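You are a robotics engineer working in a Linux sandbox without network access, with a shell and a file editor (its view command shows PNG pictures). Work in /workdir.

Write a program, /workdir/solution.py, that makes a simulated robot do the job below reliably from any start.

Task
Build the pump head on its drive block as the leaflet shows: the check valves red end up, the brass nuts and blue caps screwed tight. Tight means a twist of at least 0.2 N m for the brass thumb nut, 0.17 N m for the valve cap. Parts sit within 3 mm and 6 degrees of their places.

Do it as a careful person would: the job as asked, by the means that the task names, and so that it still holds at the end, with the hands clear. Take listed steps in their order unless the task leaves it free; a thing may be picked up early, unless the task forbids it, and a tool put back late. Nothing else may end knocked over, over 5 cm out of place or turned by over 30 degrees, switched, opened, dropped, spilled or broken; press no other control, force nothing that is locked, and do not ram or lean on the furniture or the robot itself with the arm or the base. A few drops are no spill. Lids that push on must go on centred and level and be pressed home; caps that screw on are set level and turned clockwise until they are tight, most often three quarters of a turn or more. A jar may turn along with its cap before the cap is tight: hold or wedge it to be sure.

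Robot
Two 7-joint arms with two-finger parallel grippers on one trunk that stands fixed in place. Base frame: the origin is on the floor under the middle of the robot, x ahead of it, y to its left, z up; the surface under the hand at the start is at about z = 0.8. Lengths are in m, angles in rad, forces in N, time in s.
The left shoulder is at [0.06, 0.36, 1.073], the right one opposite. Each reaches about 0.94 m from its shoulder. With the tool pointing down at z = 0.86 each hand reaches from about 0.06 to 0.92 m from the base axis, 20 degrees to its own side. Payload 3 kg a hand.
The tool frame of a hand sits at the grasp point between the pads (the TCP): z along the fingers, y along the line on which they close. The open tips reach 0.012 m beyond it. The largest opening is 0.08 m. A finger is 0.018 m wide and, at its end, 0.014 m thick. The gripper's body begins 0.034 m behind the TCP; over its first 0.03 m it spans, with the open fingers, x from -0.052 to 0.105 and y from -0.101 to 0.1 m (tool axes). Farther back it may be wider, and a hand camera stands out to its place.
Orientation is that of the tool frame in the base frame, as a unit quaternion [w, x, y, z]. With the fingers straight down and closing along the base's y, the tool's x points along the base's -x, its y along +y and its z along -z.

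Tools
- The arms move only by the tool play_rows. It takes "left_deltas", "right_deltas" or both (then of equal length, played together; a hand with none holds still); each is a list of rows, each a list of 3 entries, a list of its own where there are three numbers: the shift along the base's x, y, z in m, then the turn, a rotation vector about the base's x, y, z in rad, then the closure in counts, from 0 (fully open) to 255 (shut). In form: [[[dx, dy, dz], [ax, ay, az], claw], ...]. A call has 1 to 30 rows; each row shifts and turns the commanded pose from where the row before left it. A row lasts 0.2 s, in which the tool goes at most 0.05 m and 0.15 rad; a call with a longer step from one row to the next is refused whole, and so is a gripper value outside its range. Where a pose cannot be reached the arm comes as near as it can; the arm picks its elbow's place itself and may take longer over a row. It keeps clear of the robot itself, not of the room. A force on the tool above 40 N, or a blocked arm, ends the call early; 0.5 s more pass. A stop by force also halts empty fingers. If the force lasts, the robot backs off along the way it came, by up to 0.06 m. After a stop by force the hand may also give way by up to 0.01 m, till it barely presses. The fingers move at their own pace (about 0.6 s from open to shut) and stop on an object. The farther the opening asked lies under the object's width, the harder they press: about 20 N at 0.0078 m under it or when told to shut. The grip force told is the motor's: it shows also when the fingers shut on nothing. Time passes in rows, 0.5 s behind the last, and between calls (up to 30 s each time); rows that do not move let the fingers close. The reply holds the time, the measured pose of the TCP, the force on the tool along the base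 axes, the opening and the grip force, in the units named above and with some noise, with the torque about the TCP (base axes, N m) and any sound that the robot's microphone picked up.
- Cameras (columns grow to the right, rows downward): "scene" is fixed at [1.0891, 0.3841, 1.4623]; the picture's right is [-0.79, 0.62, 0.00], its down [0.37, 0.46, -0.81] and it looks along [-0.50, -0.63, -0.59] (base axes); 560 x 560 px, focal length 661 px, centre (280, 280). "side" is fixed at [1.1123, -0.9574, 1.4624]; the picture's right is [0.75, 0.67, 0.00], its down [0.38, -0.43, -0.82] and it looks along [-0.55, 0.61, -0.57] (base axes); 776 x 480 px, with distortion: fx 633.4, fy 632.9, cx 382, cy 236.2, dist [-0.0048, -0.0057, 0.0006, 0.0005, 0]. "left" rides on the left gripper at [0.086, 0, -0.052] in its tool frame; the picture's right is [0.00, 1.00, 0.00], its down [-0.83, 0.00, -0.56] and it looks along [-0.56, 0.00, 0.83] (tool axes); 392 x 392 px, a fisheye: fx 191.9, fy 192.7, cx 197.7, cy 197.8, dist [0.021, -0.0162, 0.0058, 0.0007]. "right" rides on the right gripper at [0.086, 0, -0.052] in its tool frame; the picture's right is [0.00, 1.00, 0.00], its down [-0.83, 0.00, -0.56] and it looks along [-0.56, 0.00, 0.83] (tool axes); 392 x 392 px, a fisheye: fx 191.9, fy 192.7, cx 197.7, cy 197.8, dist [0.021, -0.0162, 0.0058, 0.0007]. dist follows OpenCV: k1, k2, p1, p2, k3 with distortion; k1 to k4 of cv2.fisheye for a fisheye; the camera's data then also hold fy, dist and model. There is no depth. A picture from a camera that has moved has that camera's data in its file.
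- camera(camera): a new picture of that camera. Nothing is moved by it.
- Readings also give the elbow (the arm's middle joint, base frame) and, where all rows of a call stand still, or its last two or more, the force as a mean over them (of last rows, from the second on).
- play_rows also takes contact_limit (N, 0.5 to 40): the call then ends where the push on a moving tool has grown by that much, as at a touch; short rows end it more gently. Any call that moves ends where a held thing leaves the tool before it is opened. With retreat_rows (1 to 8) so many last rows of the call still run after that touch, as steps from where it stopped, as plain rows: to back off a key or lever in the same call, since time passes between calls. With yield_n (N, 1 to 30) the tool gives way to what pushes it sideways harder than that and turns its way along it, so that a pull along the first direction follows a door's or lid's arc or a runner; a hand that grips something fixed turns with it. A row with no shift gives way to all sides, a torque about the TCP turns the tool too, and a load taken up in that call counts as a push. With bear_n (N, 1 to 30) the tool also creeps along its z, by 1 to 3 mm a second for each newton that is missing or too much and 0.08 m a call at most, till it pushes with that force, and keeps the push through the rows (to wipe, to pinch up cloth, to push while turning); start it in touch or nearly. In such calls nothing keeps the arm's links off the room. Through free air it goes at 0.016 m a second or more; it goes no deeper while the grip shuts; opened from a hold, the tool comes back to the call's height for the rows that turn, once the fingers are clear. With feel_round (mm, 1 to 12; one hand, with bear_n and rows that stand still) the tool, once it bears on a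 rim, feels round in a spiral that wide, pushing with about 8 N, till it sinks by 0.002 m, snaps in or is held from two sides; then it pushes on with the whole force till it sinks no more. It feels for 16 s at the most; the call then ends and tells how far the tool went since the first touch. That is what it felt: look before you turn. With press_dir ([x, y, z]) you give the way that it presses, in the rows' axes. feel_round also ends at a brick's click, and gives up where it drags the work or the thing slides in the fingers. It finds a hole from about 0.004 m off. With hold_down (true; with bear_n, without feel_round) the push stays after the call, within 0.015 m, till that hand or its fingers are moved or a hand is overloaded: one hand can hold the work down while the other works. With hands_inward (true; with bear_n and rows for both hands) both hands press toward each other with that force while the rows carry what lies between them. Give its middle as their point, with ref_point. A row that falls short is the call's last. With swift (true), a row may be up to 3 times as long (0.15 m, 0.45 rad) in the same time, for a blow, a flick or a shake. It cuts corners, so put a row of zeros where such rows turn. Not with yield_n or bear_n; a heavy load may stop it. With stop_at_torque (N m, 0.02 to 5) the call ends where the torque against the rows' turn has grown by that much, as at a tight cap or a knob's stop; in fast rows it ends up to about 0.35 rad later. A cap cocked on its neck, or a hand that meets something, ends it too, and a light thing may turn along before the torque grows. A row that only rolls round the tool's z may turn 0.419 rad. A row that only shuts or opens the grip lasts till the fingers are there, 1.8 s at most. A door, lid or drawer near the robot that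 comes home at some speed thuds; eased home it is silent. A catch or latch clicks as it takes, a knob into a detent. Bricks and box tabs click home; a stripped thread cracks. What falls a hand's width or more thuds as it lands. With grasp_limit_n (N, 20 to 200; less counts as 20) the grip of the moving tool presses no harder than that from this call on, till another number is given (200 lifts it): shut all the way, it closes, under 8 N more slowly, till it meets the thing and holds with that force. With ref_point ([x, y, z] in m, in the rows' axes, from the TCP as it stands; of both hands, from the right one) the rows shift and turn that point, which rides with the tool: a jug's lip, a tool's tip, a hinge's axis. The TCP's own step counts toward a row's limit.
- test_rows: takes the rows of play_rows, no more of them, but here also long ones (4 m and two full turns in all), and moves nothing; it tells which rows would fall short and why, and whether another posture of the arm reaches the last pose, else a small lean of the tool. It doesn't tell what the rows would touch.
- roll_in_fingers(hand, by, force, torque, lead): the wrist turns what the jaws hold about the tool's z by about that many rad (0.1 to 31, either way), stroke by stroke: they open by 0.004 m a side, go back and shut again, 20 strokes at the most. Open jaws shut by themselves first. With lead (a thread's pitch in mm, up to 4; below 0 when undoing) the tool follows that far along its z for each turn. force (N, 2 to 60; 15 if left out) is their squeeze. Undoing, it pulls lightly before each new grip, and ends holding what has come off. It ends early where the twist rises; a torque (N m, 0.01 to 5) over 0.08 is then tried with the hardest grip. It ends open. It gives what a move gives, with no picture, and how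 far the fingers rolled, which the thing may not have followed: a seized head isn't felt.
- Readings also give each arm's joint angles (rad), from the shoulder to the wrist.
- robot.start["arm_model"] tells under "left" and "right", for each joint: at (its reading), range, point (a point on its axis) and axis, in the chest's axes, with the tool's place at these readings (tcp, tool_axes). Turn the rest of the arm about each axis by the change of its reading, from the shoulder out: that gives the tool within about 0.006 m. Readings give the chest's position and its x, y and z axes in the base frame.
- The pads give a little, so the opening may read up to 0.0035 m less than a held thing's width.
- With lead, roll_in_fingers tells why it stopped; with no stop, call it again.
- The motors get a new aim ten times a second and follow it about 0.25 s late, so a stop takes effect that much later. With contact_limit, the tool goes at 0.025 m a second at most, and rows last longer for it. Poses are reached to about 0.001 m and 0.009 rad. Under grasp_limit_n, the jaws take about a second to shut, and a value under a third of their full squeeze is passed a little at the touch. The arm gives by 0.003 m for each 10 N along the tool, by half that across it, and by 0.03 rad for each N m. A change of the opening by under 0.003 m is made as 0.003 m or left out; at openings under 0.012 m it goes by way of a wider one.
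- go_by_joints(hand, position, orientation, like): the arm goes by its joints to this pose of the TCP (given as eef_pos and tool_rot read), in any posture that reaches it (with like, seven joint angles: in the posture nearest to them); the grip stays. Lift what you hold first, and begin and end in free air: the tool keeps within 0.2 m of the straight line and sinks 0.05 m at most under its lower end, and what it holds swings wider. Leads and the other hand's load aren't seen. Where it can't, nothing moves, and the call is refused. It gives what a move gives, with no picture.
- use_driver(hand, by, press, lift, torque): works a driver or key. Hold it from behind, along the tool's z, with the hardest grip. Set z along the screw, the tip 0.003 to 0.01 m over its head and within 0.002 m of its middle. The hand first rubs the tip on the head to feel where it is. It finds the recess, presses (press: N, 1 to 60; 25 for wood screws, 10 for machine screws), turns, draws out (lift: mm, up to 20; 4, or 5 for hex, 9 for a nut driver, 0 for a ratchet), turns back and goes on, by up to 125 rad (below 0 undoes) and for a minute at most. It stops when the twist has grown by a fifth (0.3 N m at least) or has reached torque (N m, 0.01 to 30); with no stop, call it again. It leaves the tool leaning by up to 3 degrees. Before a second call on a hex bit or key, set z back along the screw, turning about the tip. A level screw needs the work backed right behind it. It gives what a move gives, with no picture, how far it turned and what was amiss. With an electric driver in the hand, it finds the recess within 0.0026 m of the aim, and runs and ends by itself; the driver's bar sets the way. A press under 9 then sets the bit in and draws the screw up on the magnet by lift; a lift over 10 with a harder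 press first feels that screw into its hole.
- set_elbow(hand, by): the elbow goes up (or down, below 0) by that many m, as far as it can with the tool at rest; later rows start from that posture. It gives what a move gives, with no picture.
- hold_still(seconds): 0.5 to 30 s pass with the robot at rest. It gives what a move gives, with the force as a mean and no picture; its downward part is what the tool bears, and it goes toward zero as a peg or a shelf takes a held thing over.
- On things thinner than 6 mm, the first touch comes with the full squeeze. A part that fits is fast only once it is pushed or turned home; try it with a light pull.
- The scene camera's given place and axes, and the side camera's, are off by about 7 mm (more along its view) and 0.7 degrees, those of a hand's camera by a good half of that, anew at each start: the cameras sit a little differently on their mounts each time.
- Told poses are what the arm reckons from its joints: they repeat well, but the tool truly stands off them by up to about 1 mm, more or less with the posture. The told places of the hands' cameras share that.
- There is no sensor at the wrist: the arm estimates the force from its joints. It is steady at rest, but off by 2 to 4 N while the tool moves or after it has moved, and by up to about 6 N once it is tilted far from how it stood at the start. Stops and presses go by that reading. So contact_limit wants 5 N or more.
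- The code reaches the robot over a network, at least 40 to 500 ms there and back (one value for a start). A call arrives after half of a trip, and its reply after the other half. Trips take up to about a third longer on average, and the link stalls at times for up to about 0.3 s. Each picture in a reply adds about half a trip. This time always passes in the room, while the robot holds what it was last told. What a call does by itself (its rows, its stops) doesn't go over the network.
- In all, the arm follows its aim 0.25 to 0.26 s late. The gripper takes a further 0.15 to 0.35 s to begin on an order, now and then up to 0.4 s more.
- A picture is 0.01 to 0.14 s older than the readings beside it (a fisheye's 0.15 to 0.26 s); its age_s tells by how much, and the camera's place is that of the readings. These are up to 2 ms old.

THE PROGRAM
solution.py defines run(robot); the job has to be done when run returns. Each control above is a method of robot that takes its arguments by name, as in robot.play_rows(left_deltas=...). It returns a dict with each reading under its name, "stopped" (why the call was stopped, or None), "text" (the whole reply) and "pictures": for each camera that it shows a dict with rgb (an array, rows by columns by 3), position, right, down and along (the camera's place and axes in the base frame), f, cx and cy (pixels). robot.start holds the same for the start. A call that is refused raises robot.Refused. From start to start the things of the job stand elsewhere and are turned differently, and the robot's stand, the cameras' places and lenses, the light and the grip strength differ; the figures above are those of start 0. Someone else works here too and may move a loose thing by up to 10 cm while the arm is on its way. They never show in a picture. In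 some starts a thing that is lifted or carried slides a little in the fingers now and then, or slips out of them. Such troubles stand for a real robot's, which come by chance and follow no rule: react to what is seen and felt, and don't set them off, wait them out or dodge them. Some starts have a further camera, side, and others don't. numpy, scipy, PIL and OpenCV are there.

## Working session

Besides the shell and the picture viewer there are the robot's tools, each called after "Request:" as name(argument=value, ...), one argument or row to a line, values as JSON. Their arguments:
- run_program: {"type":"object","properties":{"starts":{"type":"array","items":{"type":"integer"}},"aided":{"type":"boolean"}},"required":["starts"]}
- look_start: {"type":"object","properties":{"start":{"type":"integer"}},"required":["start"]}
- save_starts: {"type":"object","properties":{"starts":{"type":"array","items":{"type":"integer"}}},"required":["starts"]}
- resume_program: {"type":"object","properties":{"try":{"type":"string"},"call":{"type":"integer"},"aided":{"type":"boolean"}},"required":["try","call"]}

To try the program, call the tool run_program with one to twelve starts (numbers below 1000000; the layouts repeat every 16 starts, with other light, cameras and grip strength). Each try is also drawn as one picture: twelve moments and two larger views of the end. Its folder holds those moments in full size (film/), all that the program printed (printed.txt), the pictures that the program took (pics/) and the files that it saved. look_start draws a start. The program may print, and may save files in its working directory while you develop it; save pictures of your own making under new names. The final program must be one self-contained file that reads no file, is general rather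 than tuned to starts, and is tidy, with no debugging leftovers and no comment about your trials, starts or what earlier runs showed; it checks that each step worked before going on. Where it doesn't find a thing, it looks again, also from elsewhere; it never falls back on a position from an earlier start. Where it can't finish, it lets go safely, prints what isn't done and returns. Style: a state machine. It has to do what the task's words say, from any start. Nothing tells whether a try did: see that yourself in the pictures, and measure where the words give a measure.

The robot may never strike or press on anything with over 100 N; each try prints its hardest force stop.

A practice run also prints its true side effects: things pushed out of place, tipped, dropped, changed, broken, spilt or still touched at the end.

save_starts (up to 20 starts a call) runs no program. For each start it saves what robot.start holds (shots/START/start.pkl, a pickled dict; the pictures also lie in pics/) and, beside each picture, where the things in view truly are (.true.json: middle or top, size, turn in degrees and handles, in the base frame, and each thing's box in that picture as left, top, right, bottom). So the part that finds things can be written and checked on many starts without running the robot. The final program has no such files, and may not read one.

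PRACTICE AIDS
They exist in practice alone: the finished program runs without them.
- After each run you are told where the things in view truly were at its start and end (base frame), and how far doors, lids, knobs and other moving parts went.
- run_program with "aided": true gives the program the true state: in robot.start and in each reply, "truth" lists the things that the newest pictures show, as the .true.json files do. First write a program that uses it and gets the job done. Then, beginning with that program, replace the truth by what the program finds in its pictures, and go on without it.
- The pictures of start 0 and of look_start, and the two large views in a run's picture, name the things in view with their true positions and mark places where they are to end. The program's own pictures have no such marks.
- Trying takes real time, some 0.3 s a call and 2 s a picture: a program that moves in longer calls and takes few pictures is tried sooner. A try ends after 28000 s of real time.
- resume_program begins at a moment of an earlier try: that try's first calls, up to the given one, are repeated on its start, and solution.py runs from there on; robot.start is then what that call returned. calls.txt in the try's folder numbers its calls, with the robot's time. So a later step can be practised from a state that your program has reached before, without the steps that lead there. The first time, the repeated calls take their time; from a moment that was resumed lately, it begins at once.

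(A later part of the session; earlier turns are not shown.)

```bash
cd /workdir; cat src/20_view.py src/30_find.py
```

```text
# ---------------------------------------------------------------------------- pictures

CAMERA_AT = np.array([0.0865, 0.0, -0.052])
CAMERA_SLANT = 0.597


def finger_boxes(opening):
    """The fingers in the tool frame, as (low corner, high corner)."""
    boxes = []
    for sign in BOTH:
        for wide, inner, outer, z0, z1 in ((0.0092, 0, 0.014, -0.012, 0.012),
                                           (0.0115, 0.003, 0.021, -0.018, -0.008),
                                           (0.0115, 0.003, 0.028, -0.034, -0.018)):
            y0, y1 = sorted(sign * (opening / 2 + y) for y in (inner, outer))
            boxes.append((np.array([-wide, y0, z0]), np.array([wide, y1, z1])))
    return boxes


PALM = (np.array([-0.032, -0.102, -0.1]), np.array([0.032, 0.102, -0.034]))
PALM_SPOTS = np.array([(0.028, y, z) for y in np.linspace(-0.012, 0.012, 9) for z in (-0.052, -0.058)])
# The hue of each paint and its latitude, in degrees, and the chroma from which it counts.
PAINTS = {"red": (2, 8, 22), "orange": (18, 7, 30), "brass": (43, 7, 35), "tan": (37, 9, 14),
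          "cream": (40, 20, 6), "green": (107, 25, 6), "blue": (-136, 20, 22)}


def sample(image, pixels, order=cv2.INTER_LINEAR):
    """The image's values at any array of pixel places."""
    flat = pixels.reshape(-1, 2).astype(np.float32)
    padded = np.zeros((max(1, math.ceil(len(flat) / 512)) * 512, 2), np.float32)
    padded[:len(flat)] = flat
    values = cv2.remap(image, padded.reshape(-1, 512, 2), None, order,
                       borderMode=cv2.BORDER_REPLICATE)
    values = values.reshape(len(padded), -1)[:len(flat)]
    return values.reshape(pixels.shape[:-1] + image.shape[2:])


class Mount:
    """How a hand camera truly sits, against its told place: shift and turn in its own axes."""

    def __init__(self):
        self.error = np.zeros(6)
        self.pose = np.eye(4)
        self.told, self.count = np.eye(4), 0

    def remember(self, told):
        """Averages the camera's told place in the tool frame, for the readings are noisy."""
        self.count += 1
        self.told = nudged(self.told, (told - self.told)[:3, 3] / self.count,
                           turn_between(self.told, told) / self.count)

    def correct(self, step):
        self.set_error(self.error + step)

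    def set_error(self, error):
        self.error = error
        self.pose = frame(self.error[:3], self.error[3:])


class Picture:
    """Pixels, with their colours balanced on the white palm of the hand, and maps made of them."""

    def __init__(self, rgb, palm):
        self.pixels = np.ascontiguousarray(np.asarray(rgb)[..., :3], np.uint8)
        white = np.median(sample(self.pixels, palm), 0) + 1
        self.brightness = white.mean()
        self.gains = (self.brightness / white).astype(np.float32)

    def slopes(self):
        smooth = cv2.GaussianBlur(self.pixels * self.gains, (0, 0), 0.6)
        return [cv2.Scharr(smooth, -1, *way, scale=1 / 32) for way in ((1, 0), (0, 1))]

    @functools.lru_cache(maxsize=40)
    def map(self, kind):
        """The likeness to a paint or, for "edges", the products of the slopes."""
        red, green, blue = cv2.split(self.pixels * self.gains)
        if kind == "edges":
            gx, gy = self.slopes()
            values = cv2.merge([(a * b).sum(-1) for a, b in ((gx, gx), (gx, gy), (gy, gy))])
        elif kind == "white":
            light = cv2.morphologyEx(green, cv2.MORPH_CLOSE, np.ones((5, 5)))
            values = np.clip((light / self.brightness - 0.45) / 0.25, 0, 1)
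        else:
            hue, latitude, least = PAINTS[kind]
            chroma = red - (green + blue) / 2 + 0.866j * (green - blue)
            off = np.angle(chroma * np.exp(-1j * math.radians(hue)), deg=True) / latitude
            power = np.abs(chroma) ** 2
            values = np.exp(-0.5 * off ** 2) * power / (power + least ** 2)
            if kind == "cream":
                values = np.minimum(0.8 * values + 0.5 * self.map("white"), 1)  # strong light bleaches it
        return cv2.GaussianBlur(values.astype(np.float32), (0, 0), 0.7)

    def edge_choices(self, pixels, normals, dark, reach):
        """Edges across each normal, within `reach` pixels: their offsets and their merits."""
        steps = np.arange(-math.ceil(2 * reach) - 1, math.ceil(2 * reach) + 2) / 2
        places = pixels[:, None] + steps[:, None] * normals[:, None]
        gx, gy = (sample(slope, places, cv2.INTER_CUBIC) for slope in self.slopes())
        nx, ny = normals[:, 0, None, None], normals[:, 1, None, None]
        across = gx * nx + gy * ny
        strength = norm(across)
        before, here, after = strength[:, :-2], strength[:, 1:-1], strength[:, 2:]
        peak = (here > before) & (here >= after)
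        peak &= ~dark[:, None] | (across.sum(-1)[:, 1:-1] > 0)
        offsets = steps[1:-1] + peak * 0.25 * (after - before) / np.maximum(
            2 * here - before - after, 1e-6)
        clean = np.maximum(here - 1.2 * norm(gx * ny - gy * nx)[:, 1:-1] - 2.0, 0)
        return offsets, peak * clean / (clean + 8.0)


class View:
    """A picture of a hand camera, with the hand's state and its load when it was taken."""

    def __init__(self, shot, mount, tool, opening, load=None):
        left, _, right = np.linalg.svd(np.array([shot[k] for k in ("right", "down", "along")]).T)
        self.told = frame(shot["position"])
        self.told[:3, :3] = left @ right
        mount.remember(inverse(tool) @ self.told)
        self.mount, self.tool, self.opening = mount, self.told @ inverse(mount.told), opening
        self.load = copy.copy(load)
        self.focal = np.array([shot["f"], shot["fy"]])
        self.centre = np.array([shot["cx"], shot["cy"]])
        self.lens = np.append(np.asarray(shot["dist"])[3::-1], 1.0)
        self.picture = Picture(shot["rgb"], self.project(apply(self.tool, PALM_SPOTS)))

    @property
    def pose(self):
        return self.told @ self.mount.pose

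    @property
    def eye(self):
        return self.pose[:3, 3]

    def in_hand(self):
        """The same view with the tool frame for its world, to look at the load."""
        view = copy.copy(self)
        view.told, view.tool, view.load = inverse(self.tool) @ self.told, np.eye(4), None
        return view

    def project(self, points):
        local = apply(inverse(self.pose), points)
        aside = np.hypot(local[..., 0], local[..., 1]) + 1e-12
        angle = np.arctan2(aside, local[..., 2])
        scale = angle * np.polyval(self.lens, angle * angle) / aside
        return local[..., :2] * scale[..., None] * self.focal + self.centre

    def shows(self, points, margin=3.0):
        """Which points lie in the picture and are not behind the hand or its load."""
        pixels = self.project(points)
        last = np.array(self.picture.pixels.shape[1::-1]) - 1 - margin
        shown = ((pixels > margin) & (pixels < last)).all(1)
        shown &= norm((pixels - self.centre) / self.focal) < 1.04 - margin / self.focal[0]
        into = inverse(self.tool)
        local, eye = apply(into, points[shown]), apply(into, self.eye)
        free = np.ones(len(local), bool)
        for low, high in finger_boxes(self.opening + 0.002) + [PALM]:
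            enter, leave = slab(local, eye - local, low - 0.001, high + 0.001)
            free &= np.maximum(enter.max(1), 0) >= np.minimum(leave.min(1), 1)
        if self.load:
            free &= ~self.load.hides(points[shown], self.eye)
        shown[shown] = free
        return shown


# ---------------------------------------------------------------------------- fitting outlines

ON_BENCH = np.array([0.01, 0.01, 0.0004, 0.002, 0.002, 0.2])
TUMBLED = np.array([0.01, 0.01, 0.003, 0.15, 0.15, 0.2])
MOUNT_SPREAD = np.array([0.004] * 3 + [0.007] * 3)
ARM_SPREAD = np.array([0.0002] * 3 + [0.0007] * 3)
PIXEL_NOISE = 0.6


def in_sight(points, view, blockers, owner):
    """Which points of a thing show in a view, with no other thing before them."""
    shown = view.shows(points)
    for other in blockers:
        if other is not owner:
            shown &= ~other.hides(points, view.eye)
    return shown


class Match:
    """A thing's outline in one view, with the picture's edges near it."""

    def __init__(self, thing, view, blockers, reach):
        eye = view.eye
        points, along, out, dark = thing.shape.outline(apply(inverse(thing.pose), eye))
        points = apply(thing.pose, points)
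        shown = in_sight(points, view, blockers, thing)
        points, self.dark, turn = points[shown], dark[shown], thing.pose[:3, :3].T
        self.pixels = view.project(points)
        slope = (view.project(points[:, None] + 1e-5 * np.eye(3)) - self.pixels[:, None]) / 1e-5
        tangent = np.einsum("ni,nij->nj", along[shown] @ turn, slope)
        normals = unit(tangent[:, ::-1] * [1, -1])
        gain = np.einsum("nij,nj->ni", slope, normals)
        sign = np.where((gain * (out[shown] @ turn)).sum(1) < 0, -1.0, 1.0)[:, None]
        normals, gain = normals * sign, gain * sign
        self.offsets, self.merits = view.picture.edge_choices(self.pixels, normals, self.dark, reach)
        self.by_thing = np.hstack([gain, np.cross(points - thing.middle, gain)])
        axes = view.pose[:3, :3]
        self.by_camera = -np.hstack([gain @ axes, np.cross(points - eye, gain) @ axes])

    def pull(self, moved, blur):
        """Where the edges draw each point, once it has moved so far, and how firmly."""
        near = self.merits * np.exp(-0.5 * ((self.offsets - moved[:, None]) / blur) ** 2)
        total = near.sum(1) + 1e-9
        return (near * self.offsets).sum(1) / total, total / (total + 0.15)


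def fit(things, views, spread=ON_BENCH, reach=5.0, blockers=(), calibrate=False, axes=None):
    """Moves the things till their outlines lie on the edges in the views.

    `spread` tells how far each may plausibly shift and turn, along `axes` (the base's if none).
    With `calibrate` the cameras' mounts are corrected along with them.
    """
    axes = np.kron(np.eye(2), np.eye(3) if axes is None else axes)
    mounts = list(dict.fromkeys(view.mount for view in views)) if calibrate else []
    owners = list(things) + mounts + (list(views) if len(views) > 1 else [])
    slot = {owner: np.arange(6) + 6 * i for i, owner in enumerate(owners)}
    stiffness = np.diag(np.tile(ARM_SPREAD ** -2.0, len(owners)))
    so_far = np.zeros(6 * len(owners))
    for thing in things:
        stiffness[np.ix_(slot[thing], slot[thing])] = axes @ np.diag(spread ** -2.0) @ axes.T
    for mount in mounts:
        stiffness[slot[mount], slot[mount]] = MOUNT_SPREAD ** -2.0
        so_far[slot[mount]] = mount.error
    for span in (reach, max(2.5, reach / 2), 2.0):
        terms = []
        for thing, view in itertools.product(things, views):
            match = Match(thing, view, blockers, span)
            cameras = [owner for owner in (view.mount, view) if owner in slot]
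            terms.append((match, np.concatenate([slot[o] for o in [thing] + cameras]),
                          np.hstack([match.by_thing] + [match.by_camera] * len(cameras))))
        step = np.zeros(len(so_far))
        for blur in np.geomspace(0.6 * span, 0.7, 7):
            normal, force = stiffness.copy(), -stiffness @ so_far
            for match, columns, rows in terms:
                target, weight = match.pull(rows @ step[columns], blur)
                weighted = rows.T * weight / PIXEL_NOISE ** 2
                normal[np.ix_(columns, columns)] += weighted @ rows
                force[columns] += weighted @ target
            step = np.linalg.solve(normal, force)
        for thing in things:
            move = step[slot[thing]]
            thing.pose = nudged(thing.pose, move[:3], move[3:], thing.middle)
        for mount in mounts:
            mount.correct(step[slot[mount]])
        for owner in list(things) + mounts:
            so_far[slot[owner]] += step[slot[owner]]


def support(thing, views, blockers=(), if_hidden=0.0):
    """The share of the thing's outline that lies on edges in the views."""
    found = []
    for view in views:
        match = Match(thing, view, blockers, 2.0)
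        found.append(match.pull(np.zeros(len(match.pixels)), 0.7)[1])
    found = np.concatenate(found) if found else []
    return float(np.mean(found)) if len(found) >= 8 else if_hidden


# ---------------------------------------------------------------------------- finding things

CELL = 0.002
LEVEL = 0.006
WORK_AREA = (np.array([0.24, -0.8]), np.array([1.12, 0.8]))
Mark = namedtuple("Mark", "kind points weights")
Find = namedtuple("Find", "merit thing")


class Chart:
    """Maps of an area from above, at any height over a floor, fused from several views."""
    MESH = 8

    def __init__(self, views, area, blockers=(), floor=BENCH):
        low, high = area
        self.views, self.low, self.blockers, self.floor = views, low, blockers, floor
        self.size = np.ceil((high - low) / CELL / self.MESH).astype(int)
        knots = np.moveaxis(np.indices(self.size), 0, -1) * self.MESH + (self.MESH - 1) / 2
        self.knots = low + knots * CELL
        self.layers = {}

    def sightings(self, height):
        """For each view: the window that it covers, the pixel of each cell there, and its weight."""
        points = np.dstack([self.knots, np.full(self.size, self.floor + height)]).reshape(-1, 3)
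        for view in self.views:
            away = norm(points - view.eye)
            weight = (view.eye[2] - self.floor - height) / away ** 3 * view.shows(points) * (away < 0.62)
            for blocker in self.blockers:
                weight[blocker.hides(points, view.eye, 0.006)] = 0
            weight = np.maximum(weight, 0).reshape(self.size).astype(np.float32)
            x, y, wide, high = cv2.boundingRect((weight > 0).astype(np.uint8))
            if wide:
                window = np.s_[y:y + high, x:x + wide]
                pixels = view.project(points.reshape(*self.size, 3)[window]).astype(np.float32)
                yield (view, np.s_[y * self.MESH:(y + high) * self.MESH, x * self.MESH:(x + wide) * self.MESH],
                       *(cv2.resize(a, None, fx=self.MESH, fy=self.MESH) for a in (pixels, weight[window])))

    def layer(self, kind, level, stride):
        """The likeness to a paint, or the edges as complex numbers at twice their normal's angle."""
        if (kind, level, stride) not in self.layers:
            total = np.zeros(self.size * self.MESH, np.complex64 if kind == "edges" else np.float32)
            weights = np.full(total.shape, 0.5, np.float32)
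            for view, window, pixels, weight in self.sightings(level * LEVEL):
                values = cv2.remap(view.picture.map(kind), pixels, None, cv2.INTER_LINEAR)
                if kind == "edges":
                    uu, uv, vv = cv2.split(values)
                    by_x, by_y = np.gradient(pixels, axis=(0, 1))
                    u, v = np.moveaxis(by_x + 1j * by_y, -1, 0)
                    field = uu * u * u + 2 * uv * u * v + vv * v * v
                    values = field / (np.abs(field) + 1e-6) * (uu + vv) / (uu + vv + 60)
                total[window] += weight * values
                weights[window] += weight
            rows, columns = self.size * self.MESH // stride
            cells = (total / weights)[:rows * stride, :columns * stride]
            self.layers[kind, level, stride] = cells.reshape(rows, stride, columns, stride).mean((1, 3))
        return self.layers[kind, level, stride]

    def peaks(self, marks, turns, stride, count):
        """The places and turns in which marks agree best with the maps, as (score, x, y, turn)."""
        border = math.ceil(max(norm(mark.points[:, :2]).max() for mark in marks) / CELL / stride)
        rows, columns = self.size * self.MESH // stride
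        padded = {}

        def shifted(kind, point):
            key = kind, round(point[2] / LEVEL)
            if key not in padded:
                padded[key] = np.pad(self.layer(*key, stride), border)
            i, j = np.rint(point[:2] / CELL / stride).astype(int) + border
            return padded[key][i:i + rows, j:j + columns]

        best, best_turn = np.zeros((2, rows, columns), np.float32)
        for turn in turns:
            score = np.zeros((rows, columns), np.float32)
            for kind, points, weights in marks:
                weights = np.conj(weights * np.exp(2j * turn)) if kind == "edges" else weights
                for point, weight in zip(apply(upright(0, 0, 0, turn), points), weights.tolist()):
                    score += (weight * shifted(kind, point)).real
            best_turn[score > best] = turn
            best = np.maximum(best, score)
        tops = np.argwhere((best == cv2.dilate(best, np.ones((9, 9)))) & (best > 0.15))
        tops = sorted(tops, key=lambda top: -best[tuple(top)])[:count]
        return [(best[tuple(top)], *(self.low + (top * stride + (stride - 1) / 2) * CELL),
                 best_turn[tuple(top)]) for top in tops]


def edge_mark(shape, rest):
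    """The outlines of a shape in a resting pose, as they show from above."""
    points, along, _, _ = shape.outline(apply(inverse(rest), apply(rest, shape.middle) + UP))
    along = along @ rest[:3, :3].T
    kept = thinned(np.flatnonzero(np.abs(along[:, 2]) < 0.7), 90)
    return Mark("edges", apply(rest, points[kept]), -(unit(along[kept, :2]) @ [1, 1j]) ** 2 / len(kept))


def top_of(solids, pose):
    return max(apply(pose @ solid.place, solid.cloud())[:, 2].max() for solid in solids)


def shows_paint(shape, pose):
    """Whether a shape has a colour to go by.  A standing piston shows too little of its own."""
    return shape.colour is not None and (shape is not PISTON or pose[2, 2] < 0.8)


def paint_mark(shape, pose):
    """Points within the paint of a shape, as it shows from above, and points close around it."""
    if shape is LEAFLET:
        sheet = grid_of(np.linspace(-0.23, 0.23, 11), (-0.13, -0.1, -0.06, 0, 0.08), [0])
        ahead = np.linspace((-0.19, -0.115, 0), (0.19, -0.115, 0), 9)
        local = np.vstack([apply(shape.painted[0].place, sheet), ahead])
        points, within = apply(pose, local), (np.abs(local[:, 0]) < 0.2) & (local[:, 2] > 0)
    else:
        top, middle = top_of(shape.painted, pose), apply(pose, shape.middle)
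        steps = np.arange(-shape.radius - 0.008, shape.radius + 0.008, 0.0015)
        points = grid_of(middle[0] + steps, middle[1] + steps, [middle[2] - shape.radius])
        local, eye = apply(inverse(pose), points), apply(inverse(pose), middle + 100 * UP)
        within, close, about = (shape.hides(local, eye, grown, shape.painted)
                                for grown in (-0.001, 0.003, 0.006))
        covers = [solid for solid in shape.solids if top_of([solid], pose) > top + 0.02]
        within &= ~shape.hides(local, eye, 0.0, covers)
        kept = np.append(thinned(np.flatnonzero(within), 40),
                         thinned(np.flatnonzero(about & ~close), 30))
        points, within = points[kept], within[kept]
        points[:, 2] = top - 0.004
    return Mark(shape.colour, points, np.where(within, 1 / within.sum(), -0.7 / (~within).sum()))


def best_views(thing, views, blockers):
    """The views that show a thing from nearest by."""
    points = thinned(thing.cloud(), 20)
    worth = {view: in_sight(points, view, blockers, thing).mean() / norm(thing.middle - view.eye)
             for view in views}
    best = sorted(views, key=worth.get, reverse=True)[:8 if thing.shape is LEAFLET else 4]
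    return [view for view in best if worth[view] > 0]


def paint_share(thing, views, blockers):
    """How well a thing's place in the views has its colour, against its surroundings."""
    kind, points, signs = paint_mark(thing.shape, thing.pose)
    total, weights = np.zeros(len(points)), np.full(len(points), 0.3)
    for view in views:
        weight = in_sight(points, view, blockers, thing) / norm(points - view.eye) ** 2
        total += weight * sample(view.picture.map(kind), view.project(points))
        weights += weight
    within = signs > 0
    seen = (weights[within] > 1).mean()
    return max(0.0, total / weights @ np.where(within, signs / max(seen, 0.25), signs))


def rating(thing, views, blockers):
    """From 0 to 1, how well the views show a thing at its pose, by its outline and its colour."""
    edges = support(thing, views, blockers)
    if not shows_paint(thing.shape, thing.pose):
        return edges
    return (edges ** 2 * paint_share(thing, views, blockers)) ** (1 / 3)


def levelled(thing, pose):
    """The pose, slid and turned on its support to where the thing has been measured."""
    middle = apply(pose, thing.shape.middle)
    return nudged(pose, (thing.middle - middle) * [1, 1, 0], turn_between(pose, thing.pose) * UP, middle)


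def try_guess(shape, pose, views, blockers, spread=ON_BENCH, reach=4.0):
    """Refines a guess at a thing's pose on the views, and rates it."""
    thing = Thing(shape, pose)
    views = best_views(thing, views, blockers)
    if views:
        fit([thing], views, spread, reach, blockers)
    if not views or abs((thing.middle - apply(pose, shape.middle))[2]) > 0.0003 + 5 * spread[2]:
        return Find(0.0, thing)
    return Find(rating(thing, views, blockers), thing)


def refined(guess, chart, reach):
    """The find that comes of a guess: flat on the chart's floor, or else in any pose near it."""
    if not guess.leans and abs(math.sin(2 * guess.tilt)) < 0.01:
        merit, thing = try_guess(guess.shape, guess.pose, chart.views, chart.blockers, ON_BENCH, reach)
        return Find(merit, Thing(guess.shape, levelled(thing, guess.pose)))
    merit, thing = try_guess(guess.shape, guess.pose, chart.views, chart.blockers, TUMBLED, reach + 2)
    sunk = max(0.0, BENCH - thing.floor)
    return Find(0.9 * merit * (sunk < 0.005), Thing(guess.shape, nudged(thing.pose, sunk * UP)))


def spot(shape, chart, count, rest=np.eye(4), reach=4.0, admit=lambda thing: True):
    """The likeliest places of a shape in a resting pose on the chart's floor, each refined and rated."""
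    standing = abs(rest[2, 2]) > 0.999
    marks = [edge_mark(shape, rest)] + ([paint_mark(shape, rest)] if shows_paint(shape, rest) else [])
    extent = norm(marks[0].points[:, :2]).max()
    stride = 1 + int(extent / 0.06)
    circle = math.pi if standing and shape is not LEAFLET else math.tau
    steps = 1 if standing and shape.is_round else math.ceil(circle * extent / (1.5 * stride * CELL))
    sectors = 1 if standing else 8 if extent < 0.025 else 2
    finds = []
    for turns in np.array_split(np.arange(steps) * circle / steps, sectors):
        peaks = ((score, Thing(shape, upright(x, y, chart.floor, turn) @ rest))
                 for score, x, y, turn in chart.peaks(marks, turns, stride, 8 * count))
        for score, guess in itertools.islice((peak for peak in peaks if admit(peak[1])), count):
            merit, thing = refined(guess, chart, reach)
            if admit(thing):
                finds.append(Find((merit ** 3 * score / len(marks)) ** 0.25, thing))
    return finds


def ranked(finds):
    return sorted(finds, key=lambda find: -find.merit)
```

```bash
cd /workdir; cat src/35_scene.py
```

```text
# ---------------------------------------------------------------------------- what is known

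STOCK = {PISTON_HOLDER: 1, VALVE_HOLDER: 1, PLATE: 1, HEAD: 1, CAP: 2, NUT: 2, LINK: 1, SEAL: 2,
         VALVE: 2, PISTON: 2}
POCKETS = {PISTON: (PISTON_HOLDER, (-0.075, -0.03, 0.03, 0.075)),
           VALVE: (VALVE_HOLDER, (-0.02, 0.02))}
POCKET_FLOOR = 0.006
FLAT_ON_BENCH = np.array([0.01, 0.01, 0.00001, 0.0001, 0.0001, 0.2])
MEASURED = np.array([0.0005, 0.0005, 0.00001, 0.0001, 0.0001, 0.001])
CLOSE_UP = np.array([0.003, 0.003, 0.0005, 0.002, 0.002, 0.05])
FAINT, SEEN, SURE = 0.32, 0.42, 0.6  # ratings: worth a try when all else fails, seen, beyond doubt
NOTHING = np.zeros((0, 3))


def overlap(a, b):
    """Whether two things claim the same room: the core of the smaller lies within the larger."""
    small, large = sorted((a, b), key=lambda thing: thing.shape.radius)
    if norm(small.middle - large.middle) > small.shape.radius + large.shape.radius:
        return False
    return large.contains(apply(small.pose, small.shape.core), -0.0015)


def around(point, distance):
    return point[:2] - distance, point[:2] + distance


def within(area, point, margin=0.0):
    return (area[0] - margin < point[:2]).all() and (point[:2] < area[1] + margin).all()


def find_leaflet(views, area):
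    finds = ranked(Find(support(thing, best_views(thing, views, [])), thing)
                   for _, thing in spot(LEAFLET, Chart(views, area), 5, reach=10))
    note("leaflet", finds)
    if not finds or finds[0].merit < 0.55:
        raise Trouble("the leaflet is not to be seen")
    return finds[0].thing


class Scene:
    """The things that have been found, with their poses."""

    def __init__(self):
        self.things = []
        self.astray = set()  # the kinds of which one has been lost from sight
        self.illusions = []  # finds that did not bear a closer look
        self.least = SEEN  # the rating from which a fallen part counts as seen

    def all_of(self, shape):
        return [thing for thing in self.things if thing.shape is shape]

    @property
    def block(self):
        return self.all_of(BLOCK)[0]

    @property
    def leaflet(self):
        return self.all_of(LEAFLET)[0]

    def missing(self):
        return [shape for shape in STOCK if len(self.all_of(shape)) < STOCK[shape]]

    def others(self, *things):
        return [thing for thing in self.things if thing not in things and not thing.held]

    def forget(self, thing):
        self.things.remove(thing)
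        self.astray.add(thing.shape)

    def cloud(self, *but):
        return np.vstack([NOTHING] + [thing.cloud() for thing in self.others(*but)])

    def move(self, thing, pose):
        """Notes a new pose.  The fitted parts go along with the block."""
        for part in self.things:
            if part.fitted and thing.shape is BLOCK:
                part.pose = pose @ inverse(thing.pose) @ part.pose
        thing.pose = pose

    def measure(self, thing, views, spread=CLOSE_UP):
        """Refines a thing's pose.  Tells whether the views show it there."""
        shifts = [0 * UP] + [0.004 * way for way in heading(np.arange(6)) if spread[0] > 0.002]
        merit, found = ranked(try_guess(thing.shape, nudged(thing.pose, shift), views, self.others(thing), spread, 5.0)
                              for shift in shifts)[0]
        note("measure", thing, found, merit, views)
        seen = merit > (self.least if thing.tilt > 0.05 else SEEN)
        if seen:
            self.move(thing, levelled(found, thing.pose))
        return seen

    def calibrate(self, block, views, spread=FLAT_ON_BENCH):
        """Corrects the cameras' mounts on the block.  Tells whether the views then agree.

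        The fit starts once from the corrections so far, and once afresh.
        """
        mounts = list(dict.fromkeys(view.mount for view in views))
        before = np.array([mount.error for mount in mounts])
        best = SEEN, block.pose, before
        for errors in (before, 0 * before):
            for mount, error in zip(mounts, errors):
                mount.set_error(error)
            trial = Thing(BLOCK, upright(*block.pose[:2, 3], BENCH, yaw_of(block.pose)))
            for reach in (9, 4):
                fit([trial], views, spread, reach, self.others(block), calibrate=True)
            merit = rating(trial, views, self.others(block))
            note("calibrate", merit, trial, views)
            if merit > best[0]:
                best = merit, trial.pose, [mount.error for mount in mounts]
        merit, pose, errors = best
        for mount, error in zip(mounts, errors):
            mount.set_error(error)
        self.move(block, pose)
        return merit > SEEN

    def find_landmarks(self, views):
        """Finds the block and the leaflet, and roughly calibrates the cameras."""
        self.things = []
        finds = ranked(spot(BLOCK, Chart(views, WORK_AREA), 3, reach=8))
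        block = next((thing for _, thing in finds if self.calibrate(thing, views)), None)
        if block is None:
            raise Trouble("the drive block is not to be seen")
        self.things = [block, find_leaflet(views, WORK_AREA)]

    def follow_block(self, views):
        """Finds the block again, near where it was."""
        block, before = self.block, self.block.pose
        finds = ranked(spot(BLOCK, Chart(views, around(block.middle, 0.25)), 3, reach=6))
        note("block", finds)
        for _, found in finds:
            turned = found.pose[:3, 0] @ before[:3, 0] < 0
            self.move(block, found.pose @ upright(0, 0, 0, math.pi * turned))
            if self.measure(block, views):
                return
        self.move(block, before)

    def check_stock(self, views, area):
        """Follows the block if it has been moved, and forgets loose things that are gone."""
        for thing in self.others(self.leaflet):
            if thing.fitted or not within(area, thing.middle) or not best_views(thing, views, self.others()):
                continue
            if self.measure(thing, views):
                continue
            if thing.shape is BLOCK:
                self.follow_block(views)
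            else:
                self.forget(thing)

    def in_pockets(self, shape, views):
        holder, pockets = POCKETS.get(shape, (None, ()))
        for thing, x in itertools.product(self.all_of(holder), pockets):
            guess = thing.pose @ frame((x, 0, POCKET_FLOOR))
            merit, found = try_guess(shape, guess, views, self.others(), CLOSE_UP)
            yield Find(merit, Thing(shape, levelled(found, guess)))

    def plausible(self, thing):
        """Whether a thing would be free of the others, and at rest on the bench or against them."""
        others = [other for other in self.others()
                  if norm(other.middle - thing.middle) < other.shape.radius + thing.shape.radius]
        if any(overlap(thing, other) for other in others):
            return False
        if thing.floor < BENCH + 0.005 and not thing.leans:
            return True
        return any(other.contains(thing.cloud() - 0.002 * UP, 0.003) for other in others)

    def charts_for_falls(self, views, area):
        """Charts of the bench and of the flat tops on it, wherever a falling part can land."""
        yield Chart(views, area, [self.leaflet])
        for thing in self.others(self.leaflet):
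            if thing.tilt < 0.1 and within(area, thing.middle, thing.shape.radius):
                for box in (solid for solid in thing.shape.solids if isinstance(solid, Box)):
                    points = apply(thing.pose, box.cloud())
                    low, high = points.min(0), points.max(0)
                    yield Chart(views, (low[:2] - 0.04, high[:2] + 0.04), [self.leaflet], high[2])

    def fallen(self, shape, views, area):
        """The finds of a part that may have fallen: lying flat or, where none is sure, leaning."""
        charts, known = list(self.charts_for_falls(views, area)), self.all_of(shape)
        finds = [find for chart in charts for tilt in shape.tilts
                 for find in spot(shape, chart, STOCK[shape] + 2, shape.laid(tilt), admit=self.plausible)]
        if sum(merit > SURE for merit, _ in finds) < STOCK[shape] - len(known):
            finds += [find for chart in charts if chart.floor < BENCH + 0.017 for rest in shape.leanings()
                      for find in spot(shape, chart, 2, rest, admit=self.plausible)]
        return finds

    def take_stock(self, views, area):
        """Looks in the views for what is missing, the larger things first."""
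        bench = Chart(views, area, [self.block, self.leaflet])
        for shape in self.missing():
            fell = shape in self.astray and len(shape.tilts) > 1
            finds = (self.fallen(shape, views, area) if fell
                     else spot(shape, bench, STOCK[shape] + 2, admit=self.plausible))
            finds = ranked(self.discounted(*find) for find in [*finds, *self.in_pockets(shape, views)])
            note("stock", shape, finds)
            for merit, found in finds:
                known = self.all_of(shape)
                if merit > (self.least if fell else SEEN) and len(known) < STOCK[shape] and not any(
                        overlap(found, thing) for thing in known):
                    found.doubtful = fell
                    self.things.append(found)

    def discounted(self, merit, thing):
        doubts = sum(other.shape is thing.shape and overlap(other, thing) for other in self.illusions)
        return Find(merit * 0.75 ** doubts, thing)
```

```bash
cd /workdir; cat src/40_arm.py
```

```text
# ---------------------------------------------------------------------------- the arms

FULL_OPENING = 0.08
UPPER_ARM, FOREARM, ELBOW_SET = 0.3266, 0.3928, 0.0825
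WRIST_BACK, WRIST_ASIDE = 0.207, 0.088
LINK_RADIUS, ELBOW_RADIUS = 0.058, 0.093
HAND_BOXES = [(np.array(low), np.array(high)) for low, high in (
    ((-0.023, -0.102, -0.055), (0.023, 0.102, -0.034)),  # palm
    ((-0.032, -0.102, -0.155), (0.032, 0.102, -0.055)),  # body
    ((-0.053, -0.019, -0.083), (-0.03, 0.019, -0.045)),  # box at the back
    ((0.068, -0.016, -0.083), (0.106, 0.016, -0.046)),  # camera
    ((0.03, -0.008, -0.1), (0.07, 0.008, -0.068)))]  # camera stalk
CARRY_HEIGHT = BENCH + 0.06
HIGH = BENCH + 0.34
SIDE_LIMIT = 0.76  # how far to either side the arms may go, clear of what stands beside the bench
STIFFNESS = 3300  # N for each m that the arm gives along the tool


def pose_of(stance):
    """The tool's pose for a stance: x, y, z, the heading of its camera side, lean and roll.

    The fingers lean toward the camera side, about the line on which they close.
    """
    (x, y, z), (ch, cl, cr), (sh, sl, sr) = stance[:3], map(math.cos, stance[3:]), map(math.sin, stance[3:])
    return np.array([[ch * cl, ch * sl * sr + sh * cr, ch * sl * cr - sh * sr, x],
                     [sh * cl, sh * sl * sr - ch * cr, sh * sl * cr + ch * sr, y],
                     [sl, -cl * sr, -cl * cr, z],
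                     [0, 0, 0, 1]])


def stance_of(pose):
    yaw, pitch, roll = Rotation.from_matrix(pose[:3, :3]).as_euler("ZYX")
    return np.append(pose[:3, 3], [yaw, -pitch, wrap(roll - math.pi)])


def stance_at(point, yaw, lean=0.0, roll=0.0):
    return np.append(point, [yaw, lean, roll])


def stance_with_eye(eye, yaw, lean):
    return stance_at(eye - apply(pose_of(stance_at((0, 0, 0), yaw, lean)), CAMERA_AT), yaw, lean)


def raised(stance, by):
    return stance + [0, 0, by, 0, 0, 0]


def backed(stance, by):
    """The stance drawn back along the fingers."""
    return np.append(apply(pose_of(stance), (0, 0, -by)), stance[3:])


def between(a, b, shift=0.04, turn=0.14):
    """Evenly spaced stances from just after a up to b."""
    yaw, lean, roll = np.abs(b - a)[3:]
    count = max(1, math.ceil(norm(b[:3] - a[:3]) / shift), math.ceil(math.hypot(yaw + roll, lean) / turn))
    return [a + (b - a) * (i + 1) / count for i in range(count)]


def stretches(way):
    """A way cut into pieces, in none of which the tool turns far."""
    turned = np.cumsum(norm(np.diff(way, axis=0, prepend=way[:1])[:, 3:]))
    count = max(1, math.ceil(turned[-1] / 1.6))
    pieces = np.split(way, np.searchsorted(turned, np.arange(1, count) * turned[-1] / count) + 1)
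    return [list(piece) for piece in pieces]


@functools.lru_cache(maxsize=50)
def hand_corners(opening):
    return np.vstack([grid_of(*zip(low, high)) for low, high in HAND_BOXES + finger_boxes(opening)])


def hand_floor(stance, opening):
    """The height of the hand's lowest point."""
    return apply(pose_of(stance), hand_corners(opening))[:, 2].min()


def box_gap(points, low, high):
    beyond = np.maximum(low - points, points - high)
    return norm(np.maximum(beyond, 0)) + np.minimum(beyond.max(-1), 0)


def line_gap(points, a, b):
    along = np.clip((points - a) @ (b - a) / ((b - a) @ (b - a)), 0, 1)
    return norm(points - a - along[:, None] * (b - a))


class Arm:
    """One arm: its reach, its room to move, its moves, its grip and its camera."""

    def __init__(self, robot, side, readings):
        self.robot, self.side, self.readings = robot, side, readings
        model = robot.start["arm_model"][side]
        self.shoulder = np.add(robot.start["chest position"], model["point"][0])
        self.outward = math.copysign(1, self.shoulder[1])
        sign = math.copysign(1, np.dot(model["axis"][6], model["tool_axes"][2]))
        self.roll_range = sorted(sign * limit for limit in model["range"][6])
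        self.mount = Mount()
        self.aim = self.pose
        self.claw = 0
        self.held, self.hold = None, None

    # Readings

    def reading(self, name):
        return self.readings[f"{self.side}_{name}"]

    @property
    def pose(self):
        turn = Rotation.from_quat(np.roll(self.reading("tool_rot"), -1))
        return frame(self.reading("eef_pos"), turn.as_rotvec())

    @property
    def stance(self):
        return stance_of(self.aim)

    @property
    def opening(self):
        return self.reading("grip_width")

    @property
    def grips(self):
        """Whether the fingers press on something between them."""
        return self.opening > 0.002 and self.reading("gripper_force") > 5

    @property
    def force(self):
        return np.array(self.reading("force"))

    @property
    def push(self):
        """The force with which the tool bears down."""
        return self.force[2]

    def call(self, control, **arguments):
        reply = getattr(self.robot, control)(**arguments)
        self.readings.update(reply)
        if self.held:
            self.held.pose = self.pose @ self.hold
            if not self.grips:
                raise Trouble(f"the {self.held.shape.name} has left the fingers")
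        return reply

    def look(self):
        picture = self.call("camera", camera=self.side)["pictures"][self.side]
        return View(picture, self.mount, self.pose, self.opening, self.held)

    def viewpoint(self, target, cloud, yaw, lean, slant, distance, yaw_cost=0.5):
        """The clear stance nearest to a wish: to see `target` from so far, at such a slant."""
        grid = grid_of(yaw + np.arange(-12, 12) * math.tau / 24, {lean, -0.25, 0.0, 0.3, 0.6},
                       {slant, -0.6, -0.3, 0.0, 0.3, 0.6, 0.9}, distance * np.array([1, 1.2, 1.5, 1.9, 2.4]))
        off_centre = grid[:, 2] + grid[:, 1] - CAMERA_SLANT
        grid = grid[(off_centre > -0.68) & (off_centre < 0.35)]
        cost = np.abs(grid - [yaw, lean, slant, distance]) @ [yaw_cost, 1.0, 1.0, 1.5 / distance]
        for yaw, lean, slant, distance in grid[np.argsort(cost)]:
            eye = target + distance * (math.sin(slant) * heading(yaw) + math.cos(slant) * UP)
            if norm(eye - self.shoulder) < 1.0:
                stance = stance_with_eye(eye, yaw, lean)
                if self.can_take(stance, cloud, 0.085):
                    return stance
        return None

    # Reach and room

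    def posture(self, pose):
        """Wrist, elbow, stretch to spare and the wrist's angle to spare, with the elbow up."""
        axis = pose[:3, 2]
        hub = pose[:3, 3] - WRIST_BACK * axis
        inward = back = unit(self.shoulder - hub)
        for _ in range(3):
            aside = back + 0.6 * inward
            aside = unit(aside - (aside @ axis) * axis)
            wrist = hub + WRIST_ASIDE * aside
            span = math.dist(wrist, self.shoulder)
            ahead = (wrist - self.shoulder) / span
            above = unit(UP - ahead[2] * ahead)
            out = (span ** 2 + UPPER_ARM ** 2 - FOREARM ** 2) / (2 * span)
            elbow = self.shoulder + out * ahead + math.sqrt(max(UPPER_ARM ** 2 - out ** 2, 0)) * above
            back = unit(elbow + ELBOW_SET * above - wrist)
        low, high = self.roll_range
        roll = math.atan2(-aside @ pose[:3, 1], aside @ pose[:3, 0])
        under = unit(back[2] * back - UP)
        bend = axis @ under + 0.7 * (axis @ np.cross(back, under)) ** 2  # below 0 the wrist would flip
        return (wrist, elbow, min(UPPER_ARM + FOREARM - span, span - 0.24),
                min((high - low) / 2 - abs(wrap(roll - (high + low) / 2)), bend + 0.24))

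    def easy_yaw(self, point):
        """The heading of the camera side with which the wrist is in the middle of its range."""
        return bearing(point, self.shoulder) - sum(self.roll_range) / 2

    def turn_to(self, yaw):
        """How far the upright tool has to turn to a heading, the way round that the wrist allows."""
        easy = self.easy_yaw(self.stance[:3])
        return wrap(yaw - easy) - wrap(self.stance[3] - easy)

    def spare_reach(self, stance):
        """How much farther the arm could stretch here; below 0 where it can't take the stance."""
        _, _, stretch, angle = self.posture(pose_of(stance))
        return stretch if angle > 0.12 else -1.0

    def room(self, stance, cloud, opening, load=True):
        """The least gap from the arm (and its load) to a cloud of points."""
        pose = pose_of(stance)
        low, high = np.array(HAND_BOXES + finger_boxes(opening)).transpose(1, 0, 2)
        local = (cloud - pose[:3, 3]) @ pose[:3, :3]
        local = local[box_gap(local, low.min(0), high.max(0)) < (0.07 if self.held else 0.02)]
        gaps = [box_gap(local[:, None], low, high).min(initial=0.02),
                SIDE_LIMIT - np.abs(apply(pose, hand_corners(opening))[:, 1]).max()]
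        if self.held and load:
            shape, inside = self.held.shape, apply(inverse(self.hold), local)
            gaps.append(box_gap(inside, shape.low, shape.high).min(initial=0.03) - 0.01)
        wrist, elbow, _, _ = self.posture(pose)
        tall = cloud[cloud[:, 2] > min(wrist[2], pose[2, 3] - 0.15 * pose[2, 2]) - 0.1]
        cheek = wrist - self.outward * 0.09 * unit(np.cross(pose[:3, 2], wrist - pose[:3, 3]))
        for a, b in ((apply(pose, (0, 0, -0.15)), apply(pose, (0, 0, -0.24))),
                     (wrist, cheek), (cheek, elbow), ((wrist + elbow) / 2, elbow)):
            gaps.append(line_gap(tall, a, b).min(initial=SIDE_LIMIT - abs(b[1])) - LINK_RADIUS)
        across = 0.05 * unit(np.cross(UP, elbow - self.shoulder))
        for a, b in ((elbow - across, elbow + across), (self.shoulder + 0.12 * UP, elbow)):
            gaps.append(line_gap(tall, a, b).min(initial=SIDE_LIMIT - abs(b[1])) - ELBOW_RADIUS)
        return min(gaps)

    def is_clear(self, stance, cloud, gap, over_bench=0.011):
        return (hand_floor(stance, self.opening) > BENCH + over_bench
                and self.room(stance, cloud, self.opening) > gap)

    def can_take(self, stance, cloud, over_bench=0.012):
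        return self.spare_reach(stance) > 0.004 and self.is_clear(stance, cloud, 0.012, over_bench)

    def holding(self, part, hold, width):
        """A stand-in for this arm with a part in its fingers, to plan with."""
        arm = copy.copy(self)
        arm.readings = {**self.readings, f"{self.side}_grip_width": width}
        arm.held, arm.hold = part, hold
        return arm

    def lowest_point(self, stance):
        """The height of the finger tips, or of the load's underside."""
        tips = stance[2] - 0.015
        if not self.held:
            return tips
        return min(tips, apply(pose_of(stance) @ self.hold, self.held.shape.cloud)[:, 2].min())

    # Moves

    def rows(self, stances):
        poses = [self.aim] + [pose_of(stance) for stance in stances]
        return {f"{self.side}_deltas": [
            [(b[:3, 3] - a[:3, 3]).tolist(), turn_between(a, b).tolist(), self.claw]
            for a, b in zip(poses, poses[1:])]}

    def play(self, stances, **options):
        """Plays rows through the stances.  Returns why the robot stopped early, or None."""
        for first in range(0, len(stances), 30):
            batch = stances[first:first + 30]
            reply = self.call("play_rows", **self.rows(batch), **options)
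            if reply["stopped"] or "out of reach" in reply["text"]:
                self.aim = self.pose
                return reply["stopped"] or "out of reach"
            self.aim = pose_of(batch[-1])
        return None

    def glide(self, stances):
        """Goes through stances in free air, and comes to rest at the last."""
        for _ in range(3):
            stop = self.play(stances + stances[-1:] * 2)
            if stop:
                raise Trouble(f"the {self.side} arm did not get through ({stop})")
            if norm(self.pose[:3, 3] - stances[-1][:3]) < 0.002:
                return
            self.aim = self.pose
            stances = self.line_to(stances[-1])
        raise Trouble(f"the {self.side} arm fell short")

    def line_to(self, goal, step=0.02):
        start = self.stance
        return between(start, np.append(goal[:3], start[3:] + wrap(goal[3:] - start[3:])), step)

    def lifted(self, stance, height):
        """The stance raised to carry its load over the bench, and on to a height if in reach."""
        stance = raised(stance, max(0.0, CARRY_HEIGHT - self.lowest_point(stance)))
        while stance[2] < height and self.spare_reach(raised(stance, 0.01)) > 0.002:
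            stance = raised(stance, 0.01)
        return stance

    def routes(self, start, goal):
        """Ways to a goal, the plainest first: up, across (perhaps by a further point) and down."""
        turn = wrap(goal[3] - start[3])
        middle = (start[:2] + goal[:2]) / 2
        inward = unit(self.shoulder[:2] - middle)
        detours = [middle + inward * a + inward[::-1] * [b, -b] for a, b in (
            (0, 0), (0.1, 0), (-0.1, 0), (0.1, 0.15), (0.1, -0.15), (-0.15, 0.15), (-0.15, -0.15))]
        for height in BENCH + np.array([0, 0.1, 0.13, 0.16, 0.2, 0.25, 0.3, 0.35, 0.4]):
            ends = [(self.lifted(start, height), self.lifted(end, height), end) for end in (
                goal + [0, 0, 0, start[3] + by - goal[3], 0, 0]
                for by in (turn, turn - math.copysign(math.tau, turn)))]
            yield from ends
            if height > BENCH + 0.15:
                for (first, last, end), detour, share in itertools.product(ends, detours, (1, 0, 0.5)):
                    turned = (first + share * (last - first))[3:]
                    yield first, np.concatenate([detour, [height], turned]), last, end

    def clear_ways(self, start, goal, cloud, most=None):
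        """The routes to a goal that are within reach and clear of the cloud, row by row."""
        for first, *further, end in itertools.islice(self.routes(start, goal), most):
            legs = zip([first] + further, further)
            across = [first] + [s for a, b in legs for s in between(a, b, 0.02, 0.1)]
            upward = between(start, first, 0.02)[1:] + between(across[-1], end, 0.02)
            if (all(self.spare_reach(s) > 0.001 for s in across + upward)
                    and all(self.is_clear(s, cloud, 0.01) for s in across)
                    and all(self.room(s, cloud, self.opening, False) > 0 for s in upward)):
                corners, way = [start, first] + further + [end], []
                for a, b in zip(corners, corners[1:]):
                    if norm(b - a) > 1e-4:
                        brisk = norm((b - a)[:2]) > 1e-4 and not self.held
                        way += between(a, b, 0.04 if brisk else 0.024) + [b]
                yield way or [end]

    def go_toward(self, goal, cloud, even_if_wound=False):
        """Follows a clear way to a stance, till the shoulder turns over.  Tells whether there was one."""
        for way in itertools.islice(self.clear_ways(self.stance, goal, cloud), 12):
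            if "every row is in reach" in self.robot.test_rows(**self.rows(thinned(np.array(way), 30)))["text"]:
                for stretch in stretches(way):
                    self.glide(stretch)
                    self.lift_elbow()
                    if self.is_wound and not even_if_wound:
                        break
                return True
        return False

    def try_travel(self, goal, cloud):
        """Goes to a stance by a clear way.  Tells whether there was one."""
        for _ in range(2):
            if self.is_wound:
                self.unwind(cloud)
            if not self.go_toward(goal, cloud):
                return False
            if not self.is_wound:
                return True
        return False

    def lift_elbow(self):
        """Brings the elbow back up where it has swung aside.  The lower it is, the more that matters."""
        highest = self.posture(self.pose)[1][2]
        sag = highest - self.reading("elbow")[2]
        if sag > (0.03 if highest > BENCH + 0.44 else 0.009):
            self.call("set_elbow", hand=self.side, by=float(sag))

    @property
    def is_wound(self):
        """Whether the shoulder has turned over, which keeps the elbow from rising."""
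        return abs(self.reading("joint angles")[2]) > 1.6

    def unwind(self, cloud):
        """Turns the shoulder back, high up where the upper arm stands upright."""
        point = self.shoulder + 0.57 * heading(-0.2 * self.outward) + 0.1 * UP
        rest = stance_at(point, self.easy_yaw(point))
        for stance in (self.lifted(self.stance, rest[2]), rest):
            self.go_toward(stance, cloud, even_if_wound=True)
        if norm(self.stance[:3] - point) > 0.02:
            raise Trouble(f"the {self.side} arm has no way to unwind")
        first, _, third, *others = self.reading("joint angles")
        self.call("go_by_joints", hand=self.side, position=self.reading("eef_pos"),
                  orientation=self.reading("tool_rot"), like=[first + third, 0.0, 0.0, *others])
        self.aim = self.pose

    def travel(self, goal, cloud):
        if not self.try_travel(goal, cloud):
            raise Trouble(f"the {self.side} arm has no clear way")

    def settle(self, goal):
        """Trims the pose in free air.  The arm ignores tiny steps, so each goes by a small hop."""
        target = pose_of(goal)
        self.play(self.line_to(goal))
        for _ in range(3):
            miss, twist = self.pose[:3, 3] - goal[:3], turn_between(target, self.pose)
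            if norm(miss * [1, 1, 0.4]) < 0.0005 and norm(twist * [0.5, 0.5, 1]) < 0.004:
                return
            self.aim = nudged(target, 0.7 * miss, 0.7 * twist)
            self.play([goal + [0, 0, 0.003, 0.02, 0, 0], goal])

    def feel_toward(self, goal, step=0.004, limit=7):
        """Goes straight to a stance close by, till it touches.  Returns how far it fell short."""
        short = norm(self.pose[:3, 3] - goal[:3])
        for attempt in range(4):
            stop = self.play(self.line_to(goal, step), contact_limit=limit)
            before, short = short, norm(self.pose[:3, 3] - goal[:3])
            if not stop or short < 0.0015 or (attempt and short > before - 0.001):
                break
            step = 0.002
        return short

    def feel_round(self):
        """Bears down lightly and feels for the hole under the load.  Tells whether it felt one."""
        stop = self.play([self.stance] * 3, bear_n=8, press_dir=[0, 0, -1], feel_round=3)
        self.aim = self.pose if stop else nudged(self.pose, -UP * max(0.0, self.push) / STIFFNESS)
        return "held from two sides" in (stop or "")

    def press(self, force):
        """Goes down step by step till it bears with about that force, giving way to the side."""
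        unloaded = self.force
        for _ in range(14):
            missing = min(force - self.push, 12)
            if missing < 2.5:
                return
            aside = 0.6 * (self.force - unloaded)[:2] * (self.push > 5)
            if self.play([self.stance + np.array([*aside, -missing, 0, 0, 0]) / STIFFNESS]):
                break
        raise Trouble(f"the {self.side} hand could not press as it should")

    def rise(self, by):
        self.glide(between(self.stance, raised(self.stance, by), 0.015))

    def roll_by(self, angle, lift=0.0, step=0.35, **options):
        """Turns the upright tool on the spot.  Tells whether a twist stopped it."""
        stop = self.play(between(self.stance, self.stance + [0, 0, lift, angle, 0, 0], turn=step), **options)
        if stop and "torque" not in stop:
            raise Trouble(f"the {self.side} wrist did not get round ({stop})")
        return bool(stop)

    def roll_to(self, goal):
        """Turns the empty hand on the spot and then shifts it a little, to a stance."""
        self.roll_by(self.turn_to(goal[3]))
        if norm(self.pose[:3, 3] - self.aim[:3, 3]) > 0.0012:
            self.aim = self.pose
        self.play(self.line_to(goal, 0.01))

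    def open_to(self, opening):
        self.claw = int(np.clip(round(255 * (1 - opening / FULL_OPENING)), 0, 255))
        self.play([self.stance])

    def shut(self, most_force=200):
        self.claw = 255
        self.play([self.stance], grasp_limit_n=most_force)

    def open_wide(self, cloud):
        """Opens the fingers all the way, at a height where they have the room."""
        if self.claw:
            by = next((by for by in np.arange(0, 0.2, 0.01)
                       if self.room(raised(self.stance, by), cloud, FULL_OPENING) > 0.005), 0.2)
            if by:
                self.rise(by)
            self.open_to(FULL_OPENING)

    def take(self, part, hold):
        self.held, self.hold = part, hold
        part.held, part.pose = True, self.pose @ hold

    def give_up(self):
        """Notes that the load is no longer carried."""
        if self.held:
            self.held.held, self.held = False, None

    def release(self, opening):
        self.give_up()
        self.open_to(opening)
```

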